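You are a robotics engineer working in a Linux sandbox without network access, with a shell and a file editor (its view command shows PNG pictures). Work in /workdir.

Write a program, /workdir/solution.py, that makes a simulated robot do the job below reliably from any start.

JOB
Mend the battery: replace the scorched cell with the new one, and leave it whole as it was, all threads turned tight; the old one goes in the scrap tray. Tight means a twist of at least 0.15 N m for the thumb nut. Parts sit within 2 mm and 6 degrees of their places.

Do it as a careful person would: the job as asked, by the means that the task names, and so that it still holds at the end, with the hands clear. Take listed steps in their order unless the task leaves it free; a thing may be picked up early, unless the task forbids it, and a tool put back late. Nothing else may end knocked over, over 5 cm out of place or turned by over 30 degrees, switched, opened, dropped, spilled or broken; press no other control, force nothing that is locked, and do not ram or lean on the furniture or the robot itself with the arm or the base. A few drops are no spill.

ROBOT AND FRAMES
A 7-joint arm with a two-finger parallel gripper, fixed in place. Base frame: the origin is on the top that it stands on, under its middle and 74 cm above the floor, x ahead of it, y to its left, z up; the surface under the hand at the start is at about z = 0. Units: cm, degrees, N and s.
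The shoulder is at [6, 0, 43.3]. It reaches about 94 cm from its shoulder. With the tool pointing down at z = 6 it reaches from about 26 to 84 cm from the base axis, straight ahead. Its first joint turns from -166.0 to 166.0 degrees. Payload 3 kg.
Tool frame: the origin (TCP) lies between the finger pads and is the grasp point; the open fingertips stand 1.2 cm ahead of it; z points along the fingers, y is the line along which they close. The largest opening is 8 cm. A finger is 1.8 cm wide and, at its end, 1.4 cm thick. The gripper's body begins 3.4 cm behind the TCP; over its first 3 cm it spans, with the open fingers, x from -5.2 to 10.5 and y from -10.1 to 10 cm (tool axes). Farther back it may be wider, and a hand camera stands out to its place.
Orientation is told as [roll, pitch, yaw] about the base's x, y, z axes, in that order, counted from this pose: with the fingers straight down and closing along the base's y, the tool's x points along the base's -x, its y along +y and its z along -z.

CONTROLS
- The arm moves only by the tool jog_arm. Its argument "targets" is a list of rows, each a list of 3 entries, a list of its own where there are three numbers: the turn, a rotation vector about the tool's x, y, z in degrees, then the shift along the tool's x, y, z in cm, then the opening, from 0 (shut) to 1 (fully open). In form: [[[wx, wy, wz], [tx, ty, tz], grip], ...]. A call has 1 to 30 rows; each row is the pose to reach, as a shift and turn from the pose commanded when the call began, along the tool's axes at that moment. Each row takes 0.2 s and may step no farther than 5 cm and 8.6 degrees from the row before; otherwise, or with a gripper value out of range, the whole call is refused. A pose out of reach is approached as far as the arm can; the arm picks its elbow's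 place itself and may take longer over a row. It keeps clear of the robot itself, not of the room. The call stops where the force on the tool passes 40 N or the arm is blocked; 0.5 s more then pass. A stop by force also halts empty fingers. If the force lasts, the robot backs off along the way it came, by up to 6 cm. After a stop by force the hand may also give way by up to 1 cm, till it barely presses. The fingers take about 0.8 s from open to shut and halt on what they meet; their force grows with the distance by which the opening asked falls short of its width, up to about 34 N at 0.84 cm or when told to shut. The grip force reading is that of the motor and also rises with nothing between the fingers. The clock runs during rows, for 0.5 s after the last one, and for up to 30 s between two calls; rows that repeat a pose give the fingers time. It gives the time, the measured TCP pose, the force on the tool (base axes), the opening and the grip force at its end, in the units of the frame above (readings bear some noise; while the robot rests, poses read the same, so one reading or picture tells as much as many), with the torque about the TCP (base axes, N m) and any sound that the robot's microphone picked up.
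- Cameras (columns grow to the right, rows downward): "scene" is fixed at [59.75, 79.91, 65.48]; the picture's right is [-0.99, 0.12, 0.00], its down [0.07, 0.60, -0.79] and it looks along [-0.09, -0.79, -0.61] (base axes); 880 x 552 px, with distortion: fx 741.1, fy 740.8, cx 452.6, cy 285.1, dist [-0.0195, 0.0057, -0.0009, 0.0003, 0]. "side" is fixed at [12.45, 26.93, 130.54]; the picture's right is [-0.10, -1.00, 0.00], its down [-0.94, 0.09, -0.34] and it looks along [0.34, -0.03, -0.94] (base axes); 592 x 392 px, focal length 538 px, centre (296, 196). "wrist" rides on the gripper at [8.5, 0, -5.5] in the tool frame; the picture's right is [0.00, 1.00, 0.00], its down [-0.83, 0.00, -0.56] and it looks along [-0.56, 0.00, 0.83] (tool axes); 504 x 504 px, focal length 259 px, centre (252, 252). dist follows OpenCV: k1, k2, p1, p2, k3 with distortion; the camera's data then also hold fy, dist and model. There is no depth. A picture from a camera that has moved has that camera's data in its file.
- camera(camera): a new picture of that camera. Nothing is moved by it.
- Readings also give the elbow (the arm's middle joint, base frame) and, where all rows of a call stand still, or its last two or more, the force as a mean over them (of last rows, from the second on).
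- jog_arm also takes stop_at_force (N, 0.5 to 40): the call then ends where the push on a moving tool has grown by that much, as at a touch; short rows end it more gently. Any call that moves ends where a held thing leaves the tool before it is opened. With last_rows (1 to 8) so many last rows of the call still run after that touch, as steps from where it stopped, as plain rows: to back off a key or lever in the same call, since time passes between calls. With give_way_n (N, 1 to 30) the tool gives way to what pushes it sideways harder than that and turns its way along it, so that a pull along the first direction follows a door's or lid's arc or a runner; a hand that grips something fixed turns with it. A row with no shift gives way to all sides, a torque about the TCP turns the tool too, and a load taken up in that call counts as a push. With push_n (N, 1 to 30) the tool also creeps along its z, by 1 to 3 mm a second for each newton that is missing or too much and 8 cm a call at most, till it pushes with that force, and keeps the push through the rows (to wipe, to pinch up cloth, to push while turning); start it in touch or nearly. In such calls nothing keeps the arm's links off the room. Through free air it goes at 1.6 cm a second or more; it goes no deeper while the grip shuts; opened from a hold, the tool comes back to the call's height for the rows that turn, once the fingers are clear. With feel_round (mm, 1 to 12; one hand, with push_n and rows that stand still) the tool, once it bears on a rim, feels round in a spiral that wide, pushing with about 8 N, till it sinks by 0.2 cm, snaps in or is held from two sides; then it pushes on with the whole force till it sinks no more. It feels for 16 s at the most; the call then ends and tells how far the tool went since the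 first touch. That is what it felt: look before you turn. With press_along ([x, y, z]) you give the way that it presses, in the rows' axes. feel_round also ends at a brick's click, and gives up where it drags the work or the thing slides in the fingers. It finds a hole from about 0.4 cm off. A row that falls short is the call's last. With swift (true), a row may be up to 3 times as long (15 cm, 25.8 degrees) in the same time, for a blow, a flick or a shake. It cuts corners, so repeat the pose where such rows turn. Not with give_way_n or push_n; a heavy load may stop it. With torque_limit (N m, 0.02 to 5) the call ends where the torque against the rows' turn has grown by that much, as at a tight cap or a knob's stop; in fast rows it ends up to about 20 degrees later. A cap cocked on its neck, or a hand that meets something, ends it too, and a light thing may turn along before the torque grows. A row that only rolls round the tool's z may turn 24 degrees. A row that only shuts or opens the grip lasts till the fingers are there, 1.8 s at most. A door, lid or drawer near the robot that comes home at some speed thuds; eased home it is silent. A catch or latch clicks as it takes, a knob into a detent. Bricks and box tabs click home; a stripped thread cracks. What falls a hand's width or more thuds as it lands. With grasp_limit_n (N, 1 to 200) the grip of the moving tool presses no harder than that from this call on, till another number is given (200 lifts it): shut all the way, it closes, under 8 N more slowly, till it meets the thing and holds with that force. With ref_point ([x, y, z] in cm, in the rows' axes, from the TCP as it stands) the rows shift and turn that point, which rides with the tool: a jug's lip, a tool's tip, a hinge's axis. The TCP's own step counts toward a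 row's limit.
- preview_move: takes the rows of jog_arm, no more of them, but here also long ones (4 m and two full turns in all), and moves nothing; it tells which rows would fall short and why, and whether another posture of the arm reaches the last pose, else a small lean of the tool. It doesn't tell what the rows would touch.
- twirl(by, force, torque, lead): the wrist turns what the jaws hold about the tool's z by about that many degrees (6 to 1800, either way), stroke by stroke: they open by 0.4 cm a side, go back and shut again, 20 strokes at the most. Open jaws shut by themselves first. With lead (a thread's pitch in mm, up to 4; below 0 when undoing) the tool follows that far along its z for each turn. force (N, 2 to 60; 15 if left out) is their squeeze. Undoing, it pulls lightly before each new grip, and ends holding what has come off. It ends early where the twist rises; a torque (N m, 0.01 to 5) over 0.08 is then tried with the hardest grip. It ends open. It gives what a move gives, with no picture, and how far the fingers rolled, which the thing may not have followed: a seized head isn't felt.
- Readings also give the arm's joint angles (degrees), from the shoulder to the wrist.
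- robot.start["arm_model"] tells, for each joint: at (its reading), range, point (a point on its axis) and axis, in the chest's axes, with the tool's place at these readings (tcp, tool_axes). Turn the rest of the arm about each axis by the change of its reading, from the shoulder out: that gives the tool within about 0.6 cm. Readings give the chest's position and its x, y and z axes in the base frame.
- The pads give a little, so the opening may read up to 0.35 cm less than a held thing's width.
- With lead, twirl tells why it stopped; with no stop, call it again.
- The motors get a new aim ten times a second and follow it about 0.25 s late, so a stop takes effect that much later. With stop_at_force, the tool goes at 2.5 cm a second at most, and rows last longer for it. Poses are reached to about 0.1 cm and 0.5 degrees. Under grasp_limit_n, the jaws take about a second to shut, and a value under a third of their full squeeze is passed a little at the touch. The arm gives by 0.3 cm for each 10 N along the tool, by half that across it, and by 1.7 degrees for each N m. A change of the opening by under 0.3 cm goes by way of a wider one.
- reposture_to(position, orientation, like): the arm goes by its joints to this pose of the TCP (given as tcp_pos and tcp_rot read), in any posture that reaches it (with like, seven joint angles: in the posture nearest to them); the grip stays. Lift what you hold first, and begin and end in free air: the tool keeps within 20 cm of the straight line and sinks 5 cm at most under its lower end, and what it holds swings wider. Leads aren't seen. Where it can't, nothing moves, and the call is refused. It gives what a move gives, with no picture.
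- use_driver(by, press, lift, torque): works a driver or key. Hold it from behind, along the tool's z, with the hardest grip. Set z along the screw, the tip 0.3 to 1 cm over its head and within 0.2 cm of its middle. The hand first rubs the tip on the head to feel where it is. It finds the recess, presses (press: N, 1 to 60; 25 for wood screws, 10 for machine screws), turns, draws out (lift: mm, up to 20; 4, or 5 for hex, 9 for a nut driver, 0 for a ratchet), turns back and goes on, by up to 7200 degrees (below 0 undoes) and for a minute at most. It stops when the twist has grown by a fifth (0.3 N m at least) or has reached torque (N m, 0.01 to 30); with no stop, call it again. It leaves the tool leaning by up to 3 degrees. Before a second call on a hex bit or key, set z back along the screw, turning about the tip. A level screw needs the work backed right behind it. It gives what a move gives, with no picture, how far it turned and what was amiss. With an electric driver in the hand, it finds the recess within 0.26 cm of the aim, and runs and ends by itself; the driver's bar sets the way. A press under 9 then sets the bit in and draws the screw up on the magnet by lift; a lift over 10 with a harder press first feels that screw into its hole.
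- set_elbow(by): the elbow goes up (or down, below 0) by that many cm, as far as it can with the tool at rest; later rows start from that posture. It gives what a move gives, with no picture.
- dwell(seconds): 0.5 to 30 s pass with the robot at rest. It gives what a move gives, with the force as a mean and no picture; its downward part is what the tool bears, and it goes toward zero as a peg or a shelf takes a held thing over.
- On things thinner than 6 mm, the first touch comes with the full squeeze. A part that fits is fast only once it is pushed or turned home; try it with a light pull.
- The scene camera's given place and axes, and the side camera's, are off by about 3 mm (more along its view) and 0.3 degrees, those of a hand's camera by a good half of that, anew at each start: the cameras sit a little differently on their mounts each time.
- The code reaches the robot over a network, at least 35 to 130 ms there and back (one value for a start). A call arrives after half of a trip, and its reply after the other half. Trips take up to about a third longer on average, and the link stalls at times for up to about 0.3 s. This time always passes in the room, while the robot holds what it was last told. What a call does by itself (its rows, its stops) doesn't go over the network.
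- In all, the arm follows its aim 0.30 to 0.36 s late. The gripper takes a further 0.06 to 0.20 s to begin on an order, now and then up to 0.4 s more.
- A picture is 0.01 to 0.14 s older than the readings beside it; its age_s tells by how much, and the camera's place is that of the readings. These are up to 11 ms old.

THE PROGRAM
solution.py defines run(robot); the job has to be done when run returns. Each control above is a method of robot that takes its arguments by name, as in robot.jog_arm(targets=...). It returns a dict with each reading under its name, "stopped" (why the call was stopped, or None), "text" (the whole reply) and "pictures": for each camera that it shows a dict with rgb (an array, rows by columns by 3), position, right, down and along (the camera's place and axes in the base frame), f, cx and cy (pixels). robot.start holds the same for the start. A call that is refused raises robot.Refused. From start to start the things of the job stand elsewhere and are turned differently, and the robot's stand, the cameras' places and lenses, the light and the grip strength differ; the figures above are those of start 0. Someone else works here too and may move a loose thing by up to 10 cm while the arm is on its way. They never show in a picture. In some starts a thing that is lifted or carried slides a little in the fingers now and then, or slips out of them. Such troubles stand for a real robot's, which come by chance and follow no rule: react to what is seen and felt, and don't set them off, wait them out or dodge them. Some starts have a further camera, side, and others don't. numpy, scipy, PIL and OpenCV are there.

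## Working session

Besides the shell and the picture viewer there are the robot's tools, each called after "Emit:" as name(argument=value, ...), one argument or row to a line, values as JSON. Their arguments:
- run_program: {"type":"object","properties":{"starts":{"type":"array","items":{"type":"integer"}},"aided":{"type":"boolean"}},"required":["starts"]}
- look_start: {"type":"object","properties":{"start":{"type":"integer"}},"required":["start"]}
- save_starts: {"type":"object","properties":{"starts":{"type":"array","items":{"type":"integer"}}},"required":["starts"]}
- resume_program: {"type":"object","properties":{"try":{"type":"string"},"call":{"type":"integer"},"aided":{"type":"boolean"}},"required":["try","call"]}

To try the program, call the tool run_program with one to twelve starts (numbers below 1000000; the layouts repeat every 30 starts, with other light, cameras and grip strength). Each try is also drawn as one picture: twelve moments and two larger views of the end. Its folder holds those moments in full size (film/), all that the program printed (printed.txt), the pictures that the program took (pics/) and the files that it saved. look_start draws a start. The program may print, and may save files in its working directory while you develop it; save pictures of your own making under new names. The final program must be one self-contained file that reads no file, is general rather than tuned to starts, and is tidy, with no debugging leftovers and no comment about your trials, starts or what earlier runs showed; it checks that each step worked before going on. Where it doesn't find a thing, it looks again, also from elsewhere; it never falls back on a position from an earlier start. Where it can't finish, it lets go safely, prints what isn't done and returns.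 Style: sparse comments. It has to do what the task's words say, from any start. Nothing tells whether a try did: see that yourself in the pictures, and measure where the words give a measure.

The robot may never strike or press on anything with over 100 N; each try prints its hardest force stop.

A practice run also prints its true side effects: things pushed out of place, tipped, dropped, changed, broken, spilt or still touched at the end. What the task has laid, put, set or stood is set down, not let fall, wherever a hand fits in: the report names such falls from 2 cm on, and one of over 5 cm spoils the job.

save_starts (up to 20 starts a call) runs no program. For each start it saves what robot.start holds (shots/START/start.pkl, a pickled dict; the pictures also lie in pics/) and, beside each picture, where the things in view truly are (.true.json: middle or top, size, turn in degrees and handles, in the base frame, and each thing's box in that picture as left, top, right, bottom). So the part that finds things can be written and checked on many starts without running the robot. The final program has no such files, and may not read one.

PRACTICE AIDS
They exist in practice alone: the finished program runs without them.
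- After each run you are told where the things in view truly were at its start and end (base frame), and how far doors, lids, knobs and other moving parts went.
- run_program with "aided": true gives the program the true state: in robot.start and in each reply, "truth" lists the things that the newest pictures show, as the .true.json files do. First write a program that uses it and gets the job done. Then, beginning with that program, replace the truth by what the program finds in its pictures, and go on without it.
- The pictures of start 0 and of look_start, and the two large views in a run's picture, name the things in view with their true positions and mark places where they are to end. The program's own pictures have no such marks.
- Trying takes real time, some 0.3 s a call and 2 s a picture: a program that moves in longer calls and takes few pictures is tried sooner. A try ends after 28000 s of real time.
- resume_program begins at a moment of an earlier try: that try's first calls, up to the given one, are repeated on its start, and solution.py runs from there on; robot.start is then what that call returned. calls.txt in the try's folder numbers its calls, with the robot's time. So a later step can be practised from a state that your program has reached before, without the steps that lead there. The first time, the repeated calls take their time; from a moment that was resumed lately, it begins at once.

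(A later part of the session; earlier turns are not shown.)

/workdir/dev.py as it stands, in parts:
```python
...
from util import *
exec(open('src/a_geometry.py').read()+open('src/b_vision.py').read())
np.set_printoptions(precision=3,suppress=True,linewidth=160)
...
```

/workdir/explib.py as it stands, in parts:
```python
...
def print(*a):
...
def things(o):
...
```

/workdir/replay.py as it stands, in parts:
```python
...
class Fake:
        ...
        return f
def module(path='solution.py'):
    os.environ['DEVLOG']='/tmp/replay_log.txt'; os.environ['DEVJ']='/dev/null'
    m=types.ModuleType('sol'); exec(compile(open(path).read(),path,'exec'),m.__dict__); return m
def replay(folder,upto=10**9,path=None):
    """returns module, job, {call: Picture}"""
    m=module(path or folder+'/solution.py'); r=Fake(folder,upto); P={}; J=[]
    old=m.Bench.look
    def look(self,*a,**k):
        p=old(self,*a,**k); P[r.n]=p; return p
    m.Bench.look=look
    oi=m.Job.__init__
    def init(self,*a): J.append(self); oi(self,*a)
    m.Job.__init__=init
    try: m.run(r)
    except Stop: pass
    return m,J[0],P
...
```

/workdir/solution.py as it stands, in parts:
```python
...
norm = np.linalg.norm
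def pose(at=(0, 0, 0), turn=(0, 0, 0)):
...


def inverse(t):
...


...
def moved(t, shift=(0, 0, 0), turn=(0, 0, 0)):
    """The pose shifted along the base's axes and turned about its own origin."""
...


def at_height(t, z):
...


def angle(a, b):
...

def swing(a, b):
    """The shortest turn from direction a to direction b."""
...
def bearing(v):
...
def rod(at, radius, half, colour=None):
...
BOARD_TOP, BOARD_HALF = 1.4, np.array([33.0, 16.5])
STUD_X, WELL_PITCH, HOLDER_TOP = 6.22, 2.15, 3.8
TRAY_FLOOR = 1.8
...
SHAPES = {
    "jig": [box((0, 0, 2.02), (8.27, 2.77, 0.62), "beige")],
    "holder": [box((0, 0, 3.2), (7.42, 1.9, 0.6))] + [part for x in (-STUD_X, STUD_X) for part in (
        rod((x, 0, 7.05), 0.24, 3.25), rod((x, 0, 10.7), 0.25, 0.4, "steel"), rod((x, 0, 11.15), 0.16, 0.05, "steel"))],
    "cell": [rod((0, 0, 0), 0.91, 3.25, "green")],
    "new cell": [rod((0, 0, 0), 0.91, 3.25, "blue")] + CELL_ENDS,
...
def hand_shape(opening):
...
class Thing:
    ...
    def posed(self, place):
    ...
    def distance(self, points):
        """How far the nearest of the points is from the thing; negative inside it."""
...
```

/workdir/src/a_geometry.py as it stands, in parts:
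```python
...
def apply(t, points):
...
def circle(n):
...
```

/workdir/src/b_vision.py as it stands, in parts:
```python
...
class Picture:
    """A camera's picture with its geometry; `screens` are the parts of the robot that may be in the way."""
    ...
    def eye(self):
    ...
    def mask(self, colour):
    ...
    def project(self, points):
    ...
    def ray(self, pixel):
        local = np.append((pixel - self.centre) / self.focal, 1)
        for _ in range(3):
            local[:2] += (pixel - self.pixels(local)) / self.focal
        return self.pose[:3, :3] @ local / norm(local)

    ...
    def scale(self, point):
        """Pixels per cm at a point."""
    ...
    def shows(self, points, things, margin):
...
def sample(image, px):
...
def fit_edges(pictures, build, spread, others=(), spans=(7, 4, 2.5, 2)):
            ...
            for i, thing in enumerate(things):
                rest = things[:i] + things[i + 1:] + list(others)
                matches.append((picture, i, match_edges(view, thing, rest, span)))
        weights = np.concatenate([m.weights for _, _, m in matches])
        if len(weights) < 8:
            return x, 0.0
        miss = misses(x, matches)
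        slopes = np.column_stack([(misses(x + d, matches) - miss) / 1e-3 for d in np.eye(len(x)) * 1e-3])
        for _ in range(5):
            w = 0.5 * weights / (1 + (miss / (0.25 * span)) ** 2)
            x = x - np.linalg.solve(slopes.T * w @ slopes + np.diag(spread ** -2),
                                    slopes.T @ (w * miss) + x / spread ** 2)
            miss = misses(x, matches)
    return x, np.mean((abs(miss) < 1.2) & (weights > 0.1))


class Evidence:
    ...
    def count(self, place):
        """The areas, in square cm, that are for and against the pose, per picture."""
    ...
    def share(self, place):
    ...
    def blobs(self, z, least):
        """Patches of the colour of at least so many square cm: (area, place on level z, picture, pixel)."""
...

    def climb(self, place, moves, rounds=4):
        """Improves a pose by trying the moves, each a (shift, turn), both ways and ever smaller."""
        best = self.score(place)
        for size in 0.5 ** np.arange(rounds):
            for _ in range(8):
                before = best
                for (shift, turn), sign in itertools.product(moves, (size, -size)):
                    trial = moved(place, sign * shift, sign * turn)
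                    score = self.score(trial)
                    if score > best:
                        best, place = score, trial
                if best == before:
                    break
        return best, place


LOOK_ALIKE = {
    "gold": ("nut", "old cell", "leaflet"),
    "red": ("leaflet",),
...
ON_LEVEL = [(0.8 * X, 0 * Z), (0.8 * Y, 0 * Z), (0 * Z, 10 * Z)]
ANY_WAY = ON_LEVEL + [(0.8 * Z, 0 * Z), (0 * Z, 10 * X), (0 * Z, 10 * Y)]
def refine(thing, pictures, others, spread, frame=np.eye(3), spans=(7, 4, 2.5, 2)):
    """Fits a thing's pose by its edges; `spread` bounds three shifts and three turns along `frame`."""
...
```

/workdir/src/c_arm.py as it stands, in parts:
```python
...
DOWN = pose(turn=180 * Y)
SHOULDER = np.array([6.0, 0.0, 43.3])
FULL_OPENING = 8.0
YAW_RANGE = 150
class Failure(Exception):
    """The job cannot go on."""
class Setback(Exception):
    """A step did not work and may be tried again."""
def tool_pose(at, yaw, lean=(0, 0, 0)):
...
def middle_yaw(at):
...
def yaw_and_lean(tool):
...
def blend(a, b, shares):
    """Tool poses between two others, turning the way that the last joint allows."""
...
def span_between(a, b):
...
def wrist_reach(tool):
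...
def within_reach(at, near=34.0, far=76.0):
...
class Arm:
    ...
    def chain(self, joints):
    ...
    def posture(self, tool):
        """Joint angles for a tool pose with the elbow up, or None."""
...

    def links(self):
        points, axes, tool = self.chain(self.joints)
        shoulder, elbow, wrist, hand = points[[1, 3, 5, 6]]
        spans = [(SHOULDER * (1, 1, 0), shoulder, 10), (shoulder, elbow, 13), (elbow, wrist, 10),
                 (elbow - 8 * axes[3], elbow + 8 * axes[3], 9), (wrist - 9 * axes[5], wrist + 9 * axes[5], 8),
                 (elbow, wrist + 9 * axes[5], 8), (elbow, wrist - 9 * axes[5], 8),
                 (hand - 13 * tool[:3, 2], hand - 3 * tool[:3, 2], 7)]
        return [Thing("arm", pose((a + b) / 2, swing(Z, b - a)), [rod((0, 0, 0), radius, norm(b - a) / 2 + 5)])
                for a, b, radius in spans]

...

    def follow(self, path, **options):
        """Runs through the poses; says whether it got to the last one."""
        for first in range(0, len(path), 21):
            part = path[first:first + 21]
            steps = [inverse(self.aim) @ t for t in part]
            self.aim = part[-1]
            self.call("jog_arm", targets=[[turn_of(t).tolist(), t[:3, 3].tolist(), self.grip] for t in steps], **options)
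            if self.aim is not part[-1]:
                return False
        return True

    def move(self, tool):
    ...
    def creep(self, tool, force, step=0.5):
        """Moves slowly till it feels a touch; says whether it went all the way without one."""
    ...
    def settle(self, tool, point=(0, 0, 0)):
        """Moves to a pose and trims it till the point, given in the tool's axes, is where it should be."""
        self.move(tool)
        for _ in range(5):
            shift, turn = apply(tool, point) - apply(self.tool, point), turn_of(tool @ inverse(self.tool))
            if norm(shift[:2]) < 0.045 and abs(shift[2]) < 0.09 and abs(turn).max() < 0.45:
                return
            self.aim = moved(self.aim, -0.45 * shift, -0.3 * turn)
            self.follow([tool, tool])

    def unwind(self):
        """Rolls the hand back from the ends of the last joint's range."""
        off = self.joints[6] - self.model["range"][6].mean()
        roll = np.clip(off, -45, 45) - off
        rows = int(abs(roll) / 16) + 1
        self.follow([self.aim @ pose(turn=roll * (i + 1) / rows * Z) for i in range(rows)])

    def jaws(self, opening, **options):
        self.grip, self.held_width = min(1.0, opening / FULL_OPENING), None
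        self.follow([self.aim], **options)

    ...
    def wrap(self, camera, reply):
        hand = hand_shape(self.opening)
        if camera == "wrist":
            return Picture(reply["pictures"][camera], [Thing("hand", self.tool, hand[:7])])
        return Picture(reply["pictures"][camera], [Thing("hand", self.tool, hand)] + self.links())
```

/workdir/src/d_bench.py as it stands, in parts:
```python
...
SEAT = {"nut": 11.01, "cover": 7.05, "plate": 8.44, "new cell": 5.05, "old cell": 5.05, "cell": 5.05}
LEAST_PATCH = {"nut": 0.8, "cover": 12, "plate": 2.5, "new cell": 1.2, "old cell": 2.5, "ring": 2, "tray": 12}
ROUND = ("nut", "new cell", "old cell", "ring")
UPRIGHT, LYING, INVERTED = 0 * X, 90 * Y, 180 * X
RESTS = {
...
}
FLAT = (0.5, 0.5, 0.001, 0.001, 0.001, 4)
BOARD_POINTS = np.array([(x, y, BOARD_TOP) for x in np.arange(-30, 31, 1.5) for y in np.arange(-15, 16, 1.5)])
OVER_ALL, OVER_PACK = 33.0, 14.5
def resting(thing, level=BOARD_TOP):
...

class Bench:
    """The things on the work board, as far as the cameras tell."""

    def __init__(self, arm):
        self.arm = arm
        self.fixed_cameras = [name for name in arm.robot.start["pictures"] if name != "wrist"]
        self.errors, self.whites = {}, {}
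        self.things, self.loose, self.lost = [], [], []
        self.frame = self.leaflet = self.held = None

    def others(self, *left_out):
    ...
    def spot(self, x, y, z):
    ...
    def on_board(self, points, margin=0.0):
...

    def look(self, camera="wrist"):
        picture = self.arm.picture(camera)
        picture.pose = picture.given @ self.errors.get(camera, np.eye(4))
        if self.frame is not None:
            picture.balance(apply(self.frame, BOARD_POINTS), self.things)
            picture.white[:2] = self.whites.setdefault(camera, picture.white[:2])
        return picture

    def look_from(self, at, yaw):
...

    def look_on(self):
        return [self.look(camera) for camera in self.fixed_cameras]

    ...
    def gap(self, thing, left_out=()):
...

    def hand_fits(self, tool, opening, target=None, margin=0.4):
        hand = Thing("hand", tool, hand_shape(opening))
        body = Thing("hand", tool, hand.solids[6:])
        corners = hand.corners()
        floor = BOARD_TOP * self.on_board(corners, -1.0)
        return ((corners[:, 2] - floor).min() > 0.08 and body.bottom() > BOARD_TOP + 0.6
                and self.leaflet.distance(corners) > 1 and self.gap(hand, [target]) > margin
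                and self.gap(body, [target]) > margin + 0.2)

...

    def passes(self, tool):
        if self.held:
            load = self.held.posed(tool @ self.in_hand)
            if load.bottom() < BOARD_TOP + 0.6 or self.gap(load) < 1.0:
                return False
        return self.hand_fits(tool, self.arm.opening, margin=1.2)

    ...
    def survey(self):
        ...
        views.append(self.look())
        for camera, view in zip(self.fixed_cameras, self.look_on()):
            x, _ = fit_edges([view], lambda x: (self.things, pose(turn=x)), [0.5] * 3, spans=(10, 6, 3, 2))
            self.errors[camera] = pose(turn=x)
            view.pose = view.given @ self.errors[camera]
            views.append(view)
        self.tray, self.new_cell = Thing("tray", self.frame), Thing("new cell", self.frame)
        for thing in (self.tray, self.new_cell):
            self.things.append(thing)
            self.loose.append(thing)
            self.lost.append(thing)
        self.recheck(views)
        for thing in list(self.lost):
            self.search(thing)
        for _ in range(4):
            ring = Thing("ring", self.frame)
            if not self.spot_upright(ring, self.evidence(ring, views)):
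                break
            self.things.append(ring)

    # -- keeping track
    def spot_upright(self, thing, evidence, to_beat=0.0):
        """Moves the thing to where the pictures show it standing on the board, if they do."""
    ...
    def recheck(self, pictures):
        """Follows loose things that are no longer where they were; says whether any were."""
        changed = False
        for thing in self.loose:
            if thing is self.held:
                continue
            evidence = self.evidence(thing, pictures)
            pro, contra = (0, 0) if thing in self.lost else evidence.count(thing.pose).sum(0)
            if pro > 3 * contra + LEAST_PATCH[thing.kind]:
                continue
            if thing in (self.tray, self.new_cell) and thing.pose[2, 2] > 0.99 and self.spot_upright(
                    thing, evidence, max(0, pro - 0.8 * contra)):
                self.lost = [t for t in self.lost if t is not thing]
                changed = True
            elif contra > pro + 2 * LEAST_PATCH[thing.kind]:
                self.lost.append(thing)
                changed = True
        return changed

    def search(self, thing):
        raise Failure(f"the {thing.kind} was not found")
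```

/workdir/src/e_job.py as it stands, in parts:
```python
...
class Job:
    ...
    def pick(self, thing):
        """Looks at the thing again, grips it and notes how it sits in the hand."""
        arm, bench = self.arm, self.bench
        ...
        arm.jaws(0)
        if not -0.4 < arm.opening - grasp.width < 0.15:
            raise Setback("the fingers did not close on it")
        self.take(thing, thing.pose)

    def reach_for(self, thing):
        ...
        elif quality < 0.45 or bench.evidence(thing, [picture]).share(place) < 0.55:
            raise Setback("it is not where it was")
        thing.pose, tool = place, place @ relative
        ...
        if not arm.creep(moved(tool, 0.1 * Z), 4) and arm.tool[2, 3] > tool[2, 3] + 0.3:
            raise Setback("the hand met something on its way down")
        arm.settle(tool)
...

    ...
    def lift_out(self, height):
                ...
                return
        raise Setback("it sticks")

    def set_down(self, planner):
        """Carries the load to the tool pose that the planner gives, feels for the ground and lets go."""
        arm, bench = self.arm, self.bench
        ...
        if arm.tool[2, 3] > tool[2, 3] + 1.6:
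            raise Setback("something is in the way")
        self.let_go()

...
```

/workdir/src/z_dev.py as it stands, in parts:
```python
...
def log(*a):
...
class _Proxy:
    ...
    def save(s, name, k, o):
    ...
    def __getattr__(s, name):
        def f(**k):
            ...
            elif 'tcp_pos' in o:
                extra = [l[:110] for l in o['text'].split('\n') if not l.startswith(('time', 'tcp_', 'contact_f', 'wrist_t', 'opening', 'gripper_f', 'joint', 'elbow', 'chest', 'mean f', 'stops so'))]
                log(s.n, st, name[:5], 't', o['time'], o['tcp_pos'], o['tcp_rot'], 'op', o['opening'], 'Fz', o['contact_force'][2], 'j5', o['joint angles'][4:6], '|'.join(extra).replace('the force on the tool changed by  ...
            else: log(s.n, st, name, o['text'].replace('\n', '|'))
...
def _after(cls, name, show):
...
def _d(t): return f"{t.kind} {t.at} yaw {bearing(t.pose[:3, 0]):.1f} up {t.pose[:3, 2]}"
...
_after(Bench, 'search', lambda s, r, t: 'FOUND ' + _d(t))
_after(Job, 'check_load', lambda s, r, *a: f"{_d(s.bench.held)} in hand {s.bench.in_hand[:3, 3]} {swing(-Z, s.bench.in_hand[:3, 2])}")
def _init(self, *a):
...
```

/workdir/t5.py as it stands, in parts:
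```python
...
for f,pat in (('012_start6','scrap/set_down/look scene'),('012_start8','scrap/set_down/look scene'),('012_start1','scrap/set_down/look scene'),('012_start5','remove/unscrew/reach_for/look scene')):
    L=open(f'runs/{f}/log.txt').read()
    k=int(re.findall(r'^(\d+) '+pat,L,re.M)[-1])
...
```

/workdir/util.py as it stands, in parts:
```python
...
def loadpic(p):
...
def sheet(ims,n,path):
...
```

View /workdir/view/a.png

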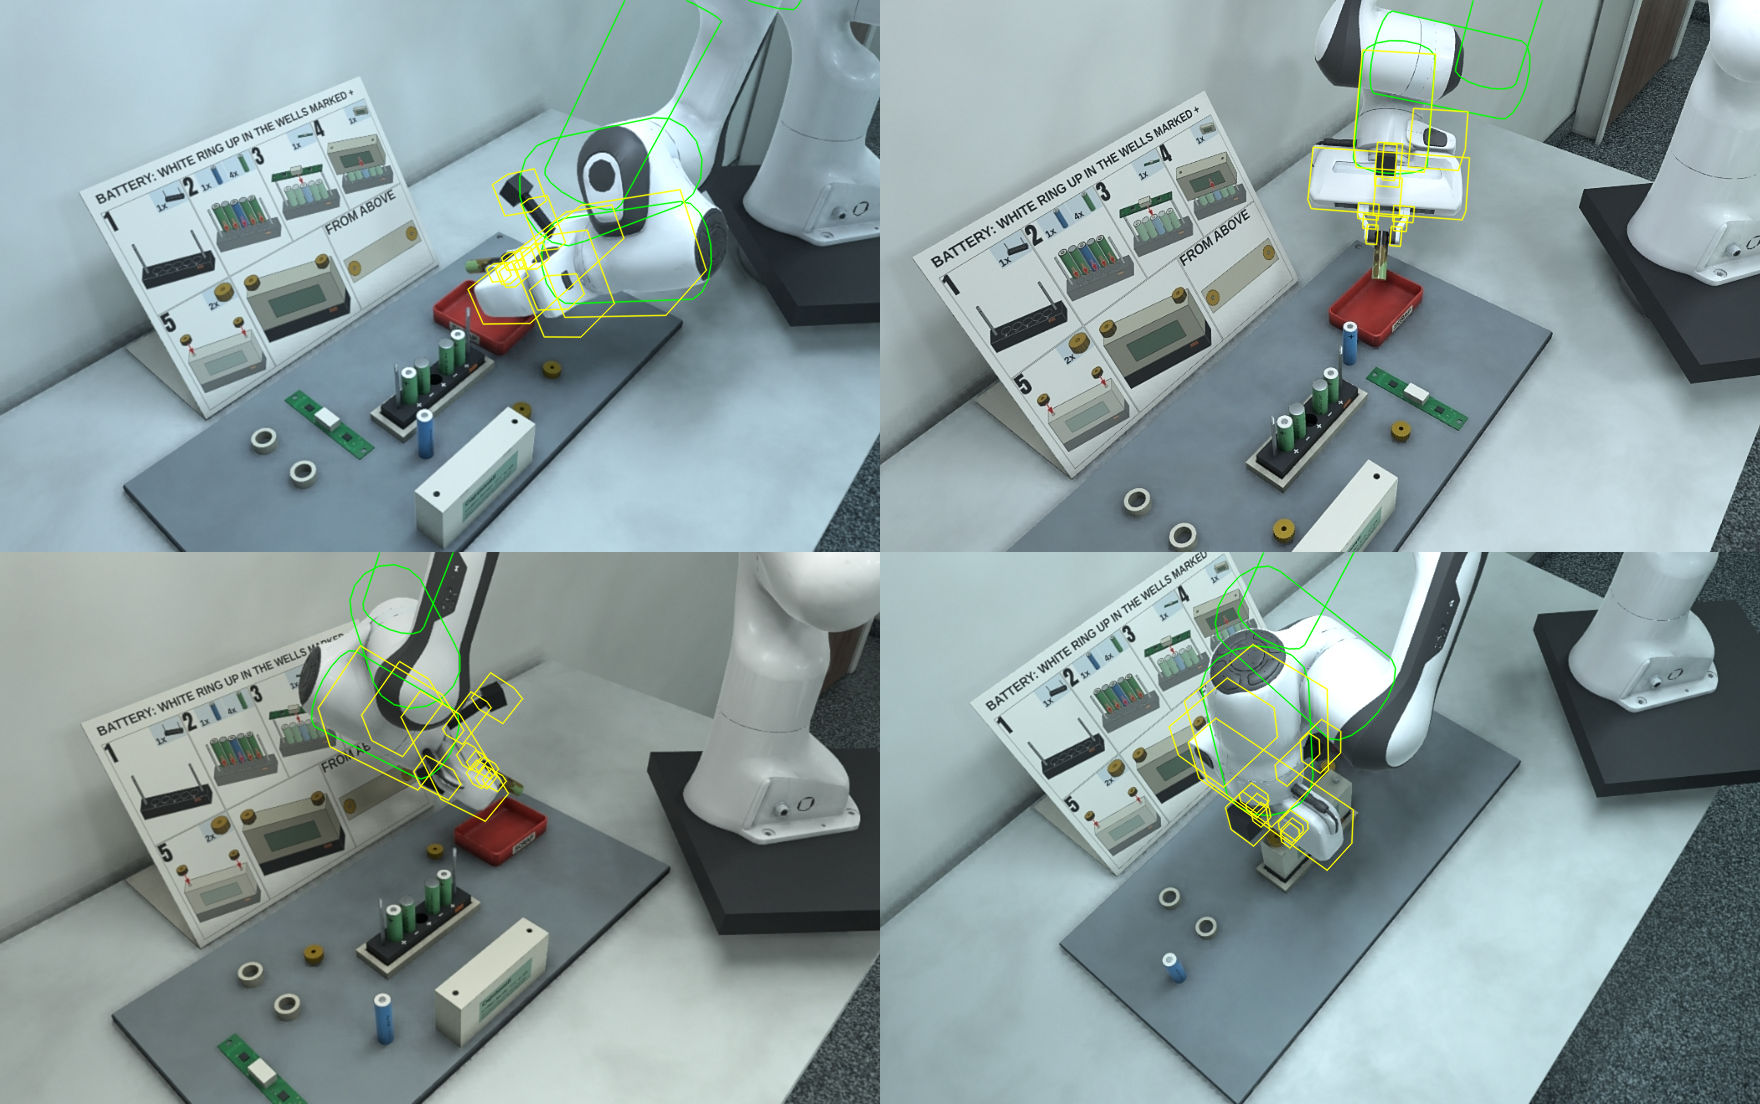

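```bash
cd /workdir && cat > t6.py <<'E'
from replay import *
import re
np.set_printoptions(precision=2,suppress=True,linewidth=200)
ims=[]
for s in (1,3,5,6,8,9):
    f=f'runs/012_start{s}'
    L=open(f+'/log.txt').read()
    ks=[int(x) for x in re.findall(r'^(\d+) refit/pick/reach_for/look wrist',L,re.M)][:2]
    k0=int(re.findall(r'^(\d+) scrap/find_scorched/look_from/look',L,re.M)[0])
    m,job,P=replay(f,ks[-1]); b=job.bench
    for p,c in [(P[ks[0]],b.new_cell),(P[ks[1]],b.new_cell),(P[k0],job.cells[0]),(P[k0],job.cells[1]),(P[k0],job.cells[3]),(P[k0],job.cells[4])]:
        prof=[np.median(m.sample(p.tint,p.project(m.apply(c.pose,m.circle(16)*r+3.25*m.Z))[None])[0],0)-p.white for r in (0.1,0.25,0.4,0.55,0.7,0.8)]
        prof=np.array(prof); print(s,c.kind,prof[:,2],prof[:,1]-prof[:,0])
        x,y=p.project(m.apply(c.pose,3.25*m.Z)); ims.append(cv2.resize(cv2.getRectSubPix(p.rgb.astype(np.uint8),(56,56),(float(x),float(y))),None,fx=3,fy=3))
sheet(ims,6,'view/a.png')
Image.fromarray(np.hstack([np.array(Image.open('view/a.png')),cv2.resize(P[k0].rgb.astype(np.uint8),(1008,1008))[:,150:850]])).save('view/a.png')
E
time python3 t6.py
```

```text
Still running in the background as job /tmp/bash_jobs.1000/cf5cb0ff4f64 (pid 2883).
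```

View /workdir/view/a.png

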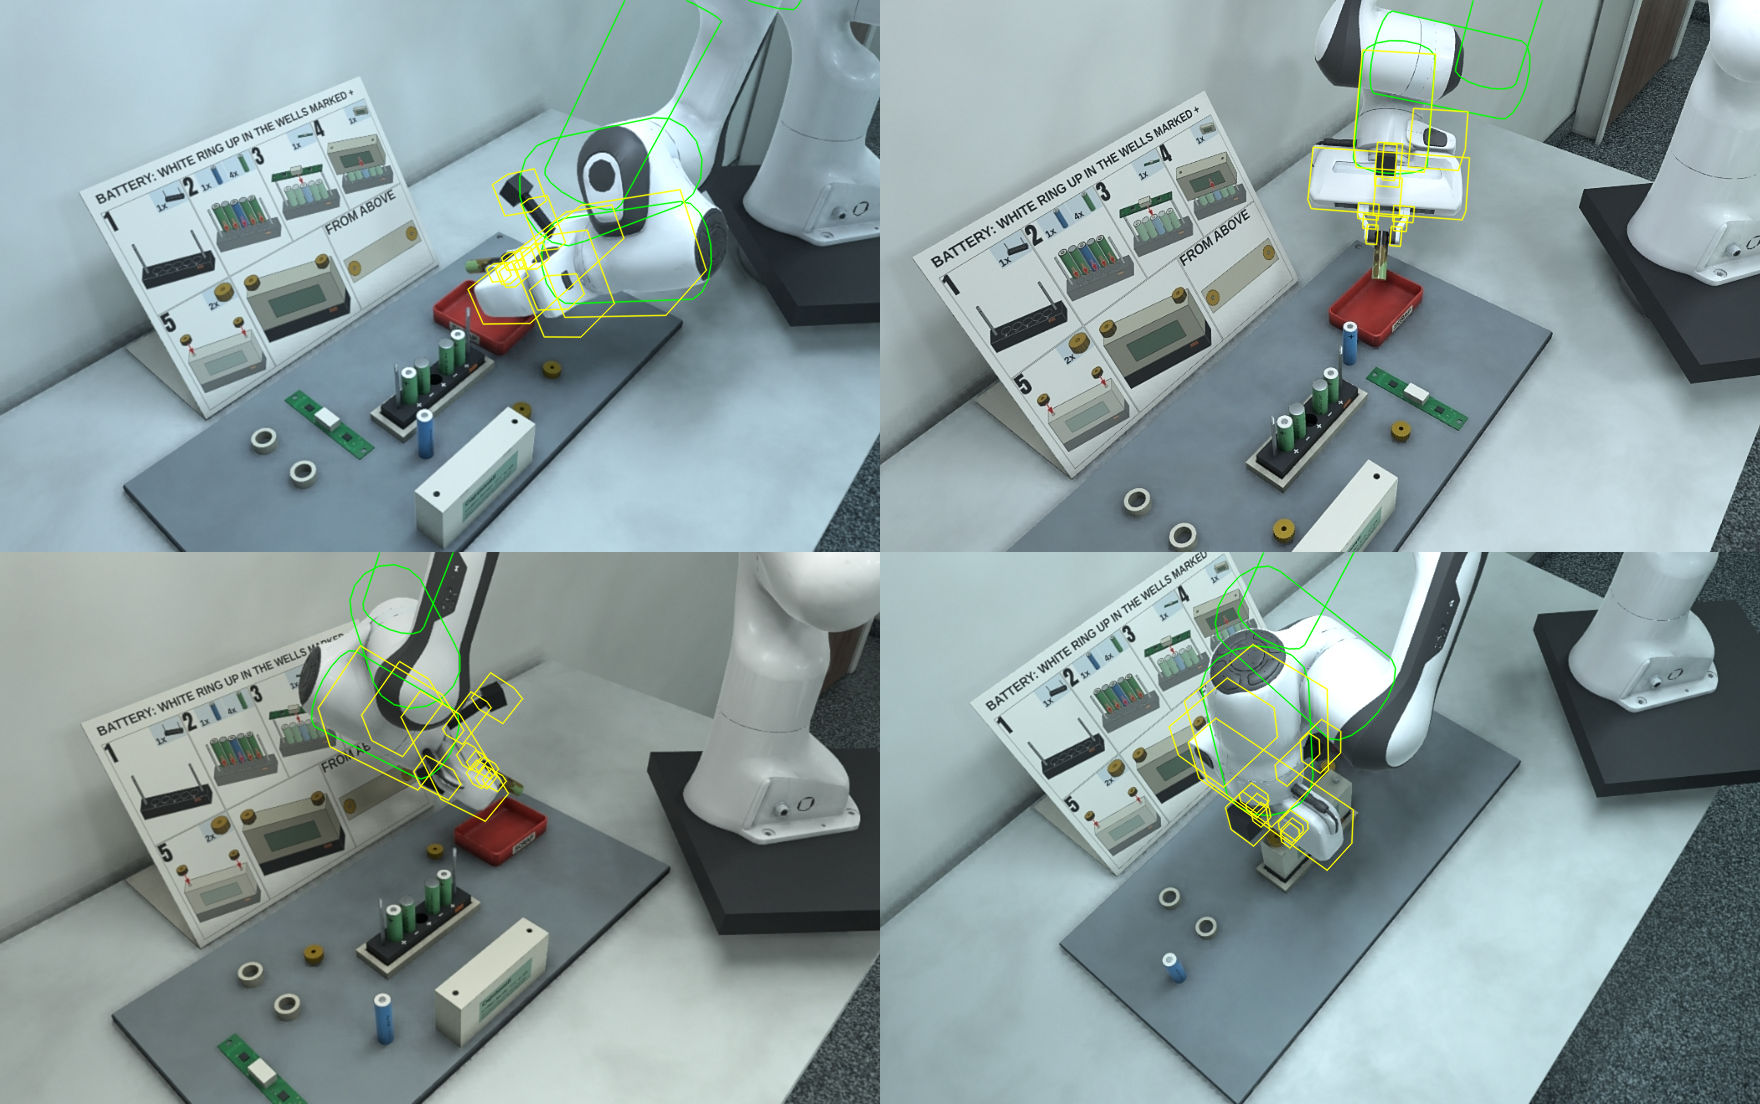

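```bash
cd /workdir && cat /tmp/bash_jobs.1000/cf5cb0ff4f64/stdout /tmp/bash_jobs.1000/cf5cb0ff4f64/stderr; free -m; cat /sys/fs/cgroup/memory.max; tail -qn1 runs/012_start*/log.txt
```

```text
bash: line 75:  2886 Killed                     python3 t6.py

real	10m37.964s
user	1m10.964s
sys	3m5.028s
               total        used        free      shared  buff/cache   available
Mem:            3984         289        3785          13          67        3695
Swap:              0           0           0
END cpu 21.478315846
END cpu 5.836047493
END cpu 14.217514332
END cpu 22.408209506
END cpu 15.004781586
END cpu 5.618153259
END cpu 21.237686296
END cpu 13.788842902cat: /sys/fs/cgroup/memory.max: No such file or directory
```

```bash
cd /workdir && python3 - <<'E'
s=open('replay.py').read()
s=s.replace("r=Fake(folder,upto); P={}; J=[]","""r=Fake(folder,upto); J=[]
    class Lazy(dict):
        def __getitem__(d,k):
            f,po,w,sc=dict.__getitem__(d,k); p=m.Picture(loadpic(f),sc); p.pose=po; p.white=w; return p
    P=Lazy()""").replace("P[r.n]=p; return p","P[r.n]=(r.path[r.n,r.R[r.n][1]['camera']],p.pose,p.white,p.screens); return p")
open('replay.py','w').write(s)
E
time timeout 400 python3 t6.py
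```

```text
1 new cell [-0.34 -0.32 -0.08  0.04  0.04 -0.04] [ 0.03  0.03 -0.03 -0.05 -0.05 -0.02]
1 new cell [-0.26 -0.26 -0.19 -0.06 -0.04 -0.1 ] [ 0.02  0.02 -0.01 -0.04 -0.05 -0.02]
1 cell [-0.06 -0.04  0.09  0.15  0.15  0.13] [ 0.02  0.01 -0.03 -0.05 -0.05 -0.04]
1 cell [-0.04 -0.03 -0.04 -0.04 -0.02 -0.01] [0.01 0.01 0.01 0.01 0.01 0.01]
1 cell [-0.05 -0.05 -0.05 -0.05 -0.02 -0.03] [0.01 0.01 0.01 0.01 0.01 0.01]
1 cell [-0.07 -0.08  0.03  0.12  0.12  0.06] [ 0.01  0.01 -0.03 -0.05 -0.05 -0.04]
3 new cell [-0.33 -0.3  -0.09  0.01 -0.   -0.06] [ 0.03  0.02 -0.03 -0.05 -0.04 -0.02]
3 new cell [-0.3  -0.29 -0.23 -0.15 -0.15 -0.19] [ 0.02  0.02 -0.01 -0.04 -0.04 -0.01]
3 cell [-0.18 -0.17 -0.04  0.05  0.02 -0.05] [ 0.02  0.01 -0.03 -0.05 -0.05 -0.04]
3 cell [-0.18 -0.17 -0.17 -0.17 -0.15 -0.17] [0.01 0.02 0.02 0.02 0.01 0.02]
3 cell [-0.2  -0.2  -0.19 -0.19 -0.17 -0.19] [0.01 0.01 0.01 0.01 0.01 0.01]
3 cell [-0.22 -0.2  -0.08  0.04  0.02 -0.05] [ 0.01  0.01 -0.03 -0.05 -0.05 -0.03]
5 new cell [-0.09 -0.08  0.02  0.14  0.12  0.1 ] [ 0.01  0.01 -0.03 -0.05 -0.05 -0.03]
5 new cell [-0.08 -0.07 -0.13 -0.06 -0.08 -0.07] [ 0.01  0.01 -0.02 -0.05 -0.05 -0.03]
5 cell [-0.18 -0.18 -0.11 -0.06 -0.06 -0.15] [ 0.01  0.01 -0.03 -0.05 -0.05 -0.04]
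5 cell [-0.15 -0.16 -0.17 -0.16 -0.13 -0.14] [0.01 0.01 0.01 0.01 0.01 0.01]
5 cell [-0.14 -0.13 -0.13 -0.14 -0.12 -0.14] [0.01 0.01 0.01 0.01 0.01 0.01]
5 cell [-0.16 -0.17 -0.01  0.08  0.07 -0.04] [ 0.02  0.01 -0.03 -0.06 -0.06 -0.04]
6 new cell [-0.32 -0.27 -0.11  0.    0.   -0.06] [ 0.04  0.02 -0.03 -0.05 -0.05 -0.03]
6 new cell [-0.32 -0.31 -0.2  -0.07 -0.08 -0.15] [ 0.03  0.02 -0.02 -0.04 -0.04 -0.01]
6 cell [-0.14 -0.15 -0.05  0.   -0.01 -0.07] [ 0.01  0.   -0.04 -0.06 -0.05 -0.04]
6 cell [-0.14 -0.14 -0.15 -0.14 -0.12 -0.14] [0.01 0.01 0.01 0.01 0.01 0.01]
6 cell [-0.17 -0.17 -0.17 -0.16 -0.13 -0.16] [0.01 0.01 0.02 0.01 0.01 0.01]
6 cell [-0.2  -0.18 -0.09 -0.02  0.   -0.07] [ 0.02  0.01 -0.03 -0.06 -0.06 -0.04]
8 new cell [0.14 0.12 0.16 0.24 0.23 0.15] [ 0.02  0.01 -0.03 -0.06 -0.06 -0.05]
8 new cell [-0.27 -0.25 -0.1   0.04  0.03 -0.08] [ 0.01  0.01 -0.03 -0.06 -0.06 -0.04]
8 cell [-0.1  -0.09  0.03  0.12  0.12  0.08] [-0.   -0.01 -0.04 -0.07 -0.06 -0.06]
8 cell [-0.1  -0.09 -0.09 -0.09 -0.07 -0.07] [-0.    0.    0.    0.   -0.01 -0.  ]
8 cell [-0.1  -0.09 -0.09 -0.09 -0.07 -0.08] [-0.01 -0.01 -0.   -0.   -0.   -0.01]
8 cell [-0.11 -0.11  0.01  0.11  0.11  0.04] [-0.   -0.   -0.04 -0.06 -0.06 -0.05]
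9 new cell [-0.14 -0.14  0.01  0.16  0.16  0.12] [ 0.02  0.01 -0.03 -0.05 -0.05 -0.03]
9 new cell [-0.16 -0.15 -0.1  -0.05 -0.03  0.04] [ 0.01  0.01 -0.02 -0.04 -0.04 -0.03]
9 cell [-0.18 -0.19 -0.05  0.01  0.01 -0.05] [ 0.01  0.01 -0.03 -0.06 -0.05 -0.04]
9 cell [-0.16 -0.16 -0.17 -0.17 -0.15 -0.16] [0.01 0.01 0.01 0.01 0.01 0.01]
9 cell [-0.18 -0.18 -0.18 -0.17 -0.15 -0.16] [0.01 0.01 0.01 0.01 0.01 0.01]
9 cell [-0.19 -0.18 -0.04  0.    0.01 -0.02] [ 0.02  0.01 -0.04 -0.06 -0.05 -0.03]
real	1m13.087s
user	1m11.266s
sys	0m0.857s
```

```bash
cd /workdir && cp -r src src_v1 && python3 - <<'E'
p='src/c_arm.py';s=open(p).read()
a=s.index('    def links(self):'); b=s.index('    def follow(self')
s=s[:a]+'''    def links(self, joints, slack=0.0):
        """The arm's links as rods, from the wrist back."""
        points, axes, tool = self.chain(joints)
        shoulder, elbow, wrist, flange = points[[1, 3, 5, 6]]
        hinge, fore, side = axes[3:6]
        spans = [(flange - 17 * tool[:3, 2], flange, 5.5), (wrist - 5 * side, wrist + 13 * side, 5.5),
                 (wrist - 22 * fore + 7 * side, wrist + 9 * side, 4.5), (wrist - 42 * fore, wrist - 18 * fore, 7),
                 (elbow - 12 * hinge, elbow + 12 * hinge, 7), (shoulder, elbow, 12),
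                 (shoulder * (1, 1, 0), shoulder + 6 * Z, 11)]
        return [Thing("arm", pose((a + b) / 2, swing(Z, b - a)), [rod((0, 0, 0), radius + slack, norm(b - a) / 2 + slack)])
                for a, b, radius in spans]

    def call(self, control, **arguments):
        try:
            self.state = getattr(self.robot, control)(**arguments)
        except self.robot.Refused as why:
            self.aim = self.tool
            raise Setback(f"the robot refused a move: {why}") from why
        stopped = self.state["stopped"] or ""
        if control in ("twirl", "reposture_to") or stopped or "out of reach" in self.state["text"]:
            self.aim = self.tool
        if self.held_width and (self.opening < self.held_width - 0.6 or "left the tool" in stopped):
            self.held_width = None
            raise Setback("it slipped out of the fingers")
        return stopped

'''+s[b:]
s=s.replace('''        for _ in range(5):
            shift, turn = apply''','''        for _ in range(3):
            shift, turn = apply''').replace("norm(shift[:2]) < 0.045 and abs(shift[2]) < 0.09 and abs(turn).max() < 0.45","norm(shift[:2]) < 0.06 and abs(shift[2]) < 0.12 and abs(turn).max() < 0.55")
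s=s.replace('''    def jaws(self, opening''','''    def untwist(self):
        """Takes the usual posture again, high above everything, if the wrist has flipped over."""
        if abs(self.joints[4]) > 100 and norm(yaw_and_lean(self.aim)[1]) < 15:
            self.follow(blend(self.aim, at_height(self.aim, 40), np.linspace(0.1, 1, 14)))
            high = tool_pose(within_reach(self.aim[:3, 3], 42, 52), middle_yaw(self.aim[:3, 3]))
            self.call("reposture_to", position=high[:3, 3].tolist(), orientation=[0, 0, yaw_and_lean(high)[0]],
                      like=self.posture(high).tolist())

    def jaws(self, opening''')
s=s.replace("+ self.links())","+ self.links(self.joints, 2.0))")
open(p,'w').write(s)

p='src/b_vision.py';s=open(p).read()
s=s.replace('''    def climb(self, place''','''    def centre(self, near):
        """The middle of the space around a point that the most pictures show in the colour."""
        steps = np.arange(-8, 8.1, 0.5)
        points = np.stack(np.meshgrid(near[0] + steps, near[1] + steps, np.arange(0.5, 17, 0.5)), -1).reshape(-1, 3)
        total = np.zeros(len(points))
        for picture, votes in zip(self.pictures, self.votes):
            seen = picture.shows(points, [], 0)
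            column, row = np.round(picture.project(points[seen])).astype(int).T
            total[seen] += votes[row, column]
        return np.median(points[total == total.max()], 0) if total.max() > 1 else None

    def climb(self, place''')
s=s.rstrip('\n')+'''


def white_ring(cell, pictures, end=1):
    """How plainly an end of a cell shows a white ring round a steel button: from -1 (not at all) to 1."""
    points = apply(cell.pose, np.vstack([circle(12) * 0.15, circle(12) * 0.6]) + 3.25 * end * Z)
    votes = []
    for picture in pictures:
        facing = np.cos(np.radians(angle(end * cell.pose[:3, 2], picture.eye - points[0])))
        if facing > 0.3 and picture.scale(points[0]) > 10 and picture.shows(points, [], 0).mean() > 0.8:
            tint = sample(picture.tint, picture.project(points)[None])[0]
            warmth = tint[:, 0] - tint[:, 1]
            votes.append(np.clip((np.percentile(warmth[12:], 70) - np.median(warmth[:12]) - 0.03) / 0.03, -1, 1))
    return np.mean(votes or [0])


'''
open(p,'w').write(s)

p='src/d_bench.py';s=open(p).read()
a=s.index('UPRIGHT, LYING'); b=s.index('FLAT = ')
s=s[:a]+'''# The ways in which a part can rest, as its own direction that then points up.
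RESTS = {
    "nut": [Z, -Z, X, 0.66 * X + 0.75 * Z],
    "cover": [Z, -Z, Y, -Y, X, -X],
    "plate": [Z, -Z, 0.94 * Y + 0.33 * -Z, 0.94 * -Y + 0.33 * -Z],
    "new cell": [Z, X],
    "old cell": [Z, X],
    "tray": [Z],
}
'''+s[b:]
s=s.replace('''

class Bench:''','''

def with_up(up):
    """The turn that makes a part's direction point up."""
    return pose(turn=180 * Y if up[2] < -0.999 else swing(up, Z))


def tilt(thing):
    return angle(thing.pose[:3, 2], Z)


class Bench:''')
s=s.replace('''    def look(self, camera''','''    def ground(self, points, margin=0.0):
        return BOARD_TOP * self.on_board(points, margin)

    def look(self, camera''')
s=s.replace('''    def look_on(self):''','''    def look_at(self, at, height, yaw):
        """A list with a wrist picture of a point from about this height and side, if the hand gets there."""
        for z, turn in itertools.product((height, height + 4, height + 9, height + 16), (0, 25, -25)):
            back = 0.6 * (z + 5.5 - at[2]) - 8.5
            tool = tool_pose(within_reach(apply(pose(at, (yaw + turn) * Z), (-back, 0, z - at[2]))), yaw + turn)
            if self.reaches(tool) and self.hand_fits(tool, self.arm.opening, margin=1.5):
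                self.travel(tool)
                return [self.look()]
        return []

    def look_on(self):''')
a=s.index('    def hand_fits'); b=s.index('    def passes')
s=s[:a]+'''    def clears_ground(self, tool, opening):
        hand = hand_shape(opening)
        fingers, body = (Thing("hand", tool, part).corners() for part in (hand[:6], hand[6:]))
        return ((fingers[:, 2] - self.ground(fingers, -0.5)).min() > 0.08
                and (body[:, 2] - self.ground(body, -4.0)).min() > 0.5 and self.leaflet.distance(body) > 1)

    def hand_fits(self, tool, opening, target=None, margin=0.4):
        hand = hand_shape(opening)
        return (self.clears_ground(tool, opening) and self.gap(Thing("hand", tool, hand[6:]), [target]) > margin + 0.2
                and self.gap(Thing("hand", tool, hand[:6]), [target]) > margin)

    def reaches(self, tool):
        """Whether the arm can take the pose with its wrist clear of everything."""
        yaw, lean = yaw_and_lean(tool)
        joints = self.arm.posture(tool) if abs(yaw - middle_yaw(tool[:3, 3])) < YAW_RANGE else None
        if joints is None or norm(lean) < 15:
            return joints is not None
        return all(link.bottom() > BOARD_TOP + 2.5 and self.leaflet.distance(link.corners()) > 2 and self.gap(link) > 2.5
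                   for link in self.arm.links(joints)[:4])

    def can_lower(self, tool, opening, target, margin=0.4):
        return (all(21.5 < wrist_reach(at_height(tool, z)) < 70.5 for z in (tool[2, 3], 12, 19))
                and all(self.hand_fits(moved(tool, z * Z), opening, target, margin) for z in (0, 2, 4, 6))
                and self.reaches(tool) and self.reaches(at_height(tool, 16)))

    def travel(self, tool):
        """Goes up as far as needed, across, and down to the pose."""
        arm = self.arm
        arm.untwist()
        level = max(arm.aim[2, 3], tool[2, 3])
        if self.frame is not None:
            far, turn = span_between(arm.aim, tool)
            way = blend(arm.aim, tool, np.linspace(0, 1, int(far / 1.5 + turn / 8) + 2))
            while level < 30 and not all(self.passes(at_height(t, level)) for t in way):
                level += 1
        for target in (at_height(arm.aim, level), at_height(tool, level), tool):
            far, turn = span_between(arm.aim, target)
            if far > 0.02 or turn > 0.1:
                arm.move(target)

'''+s[b:]
s=s.replace('''            elif contra > pro + 2 * LEAST_PATCH[thing.kind]:''','''            elif contra > 1.5 * pro + 2 * LEAST_PATCH[thing.kind]:''')
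a=s.index('    def search(self')
s=s[:a]+'''    def lose(self, thing):
        for group in (self.loose, self.lost):
            if thing not in group:
                group.append(thing)

    def find_lost(self):
        for thing in list(self.lost):
            self.search(thing)

    def search(self, thing):
        """Looks for a thing that has fallen or been moved: where it last was, then all over the table."""
        self.arm.jaws(FULL_OPENING)
        sweep = [self.spot(x, y * self.front, 0) for x, y in ((-18, 0), (0, 0), (18, 0), (18, 20), (-8, 20), (-34, 0))]
        tried = []
        for at, turn in zip([thing.at * (1, 1, 0)] + sweep, itertools.cycle((0, 0, 90))):
            pictures = self.look_at(at, 28, self.yaw + turn) + self.look_on()
            for _, near, _, _ in self.evidence(thing, pictures).blobs(3.0, LEAST_PATCH[thing.kind])[:6]:
                if 22 < norm((near - SHOULDER)[:2]) < 100 and all(norm(near - t) > 4 for t in tried):
                    tried.append(near)
                    if self.examine(thing, near, pictures):
                        self.lost.remove(thing)
                        return
        raise Failure(f"the {thing.kind} was not found")

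    def examine(self, thing, near, overview):
        """Takes close pictures from several sides and works out from them how the thing lies."""
        at = self.evidence(thing, overview).centre(near)
        height = 20 if at is None else at[2] + 6.5 + thing.solids[0].half.max() / 2
        at, pictures = near if at is None else at, []
        for turn in (-75, 15, 105):
            pictures += self.look_at(at, height, self.yaw + turn)
        return self.locate(thing, at, pictures + [p for p in overview if p.eye[2] > 50][:1])

    def locate(self, thing, near, pictures):
        evidence, others = self.evidence(thing, pictures), self.others(thing)
        at = evidence.centre(near)
        if at is None:
            return False
        fits = []
        for up in RESTS[thing.kind]:
            yaws = [0] if thing.kind in ROUND and abs(up[2]) == 1 else range(0, 360, 15)
            seeds = [thing.posed(pose(at, (bearing(thing.pose[:3, 0]) + yaw) * Z) @ with_up(up)) for yaw in yaws]
            for spread, moves, places in ((FLAT, ON_LEVEL, [resting(seed, self.ground(at)) for seed in seeds]),
                                          (FREE, ANY_WAY, [seed.pose for seed in seeds])):
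                _, place = evidence.climb(max(places, key=evidence.score), moves)
                place, quality = refine(thing.posed(place), pictures, others, spread)
                lying = thing.posed(place)
                propped = self.gap(lying, [thing]) < 0.5 or np.ptp(self.ground(lying.corners())) > 0
                if spread is FLAT or propped:
                    fits.append((evidence.score(place), quality + 0.08 * (spread is FLAT) + 0.02 * up[2], place))
        most = max(LEAST_PATCH[thing.kind], *(score for score, _, _ in fits))
        score, quality, place = max(fits, key=lambda fit: fit[0] / most + fit[1])
        if score < 3 * LEAST_PATCH[thing.kind] or evidence.share(place) < 0.65 or quality < 0.45:
            return False
        if thing.kind not in ROUND and place[:3, 0] @ thing.pose[:3, 0] < 0:
            place = place @ pose(turn=180 * Z)
        thing.pose = place
        if thing.kind == "new cell":
            self.find_plus_end(thing, pictures)
        return True

    def find_plus_end(self, cell, pictures):
        if 45 < tilt(cell) < 135:
            pictures = [picture for end in (-1, 1) for picture in self.look_at(
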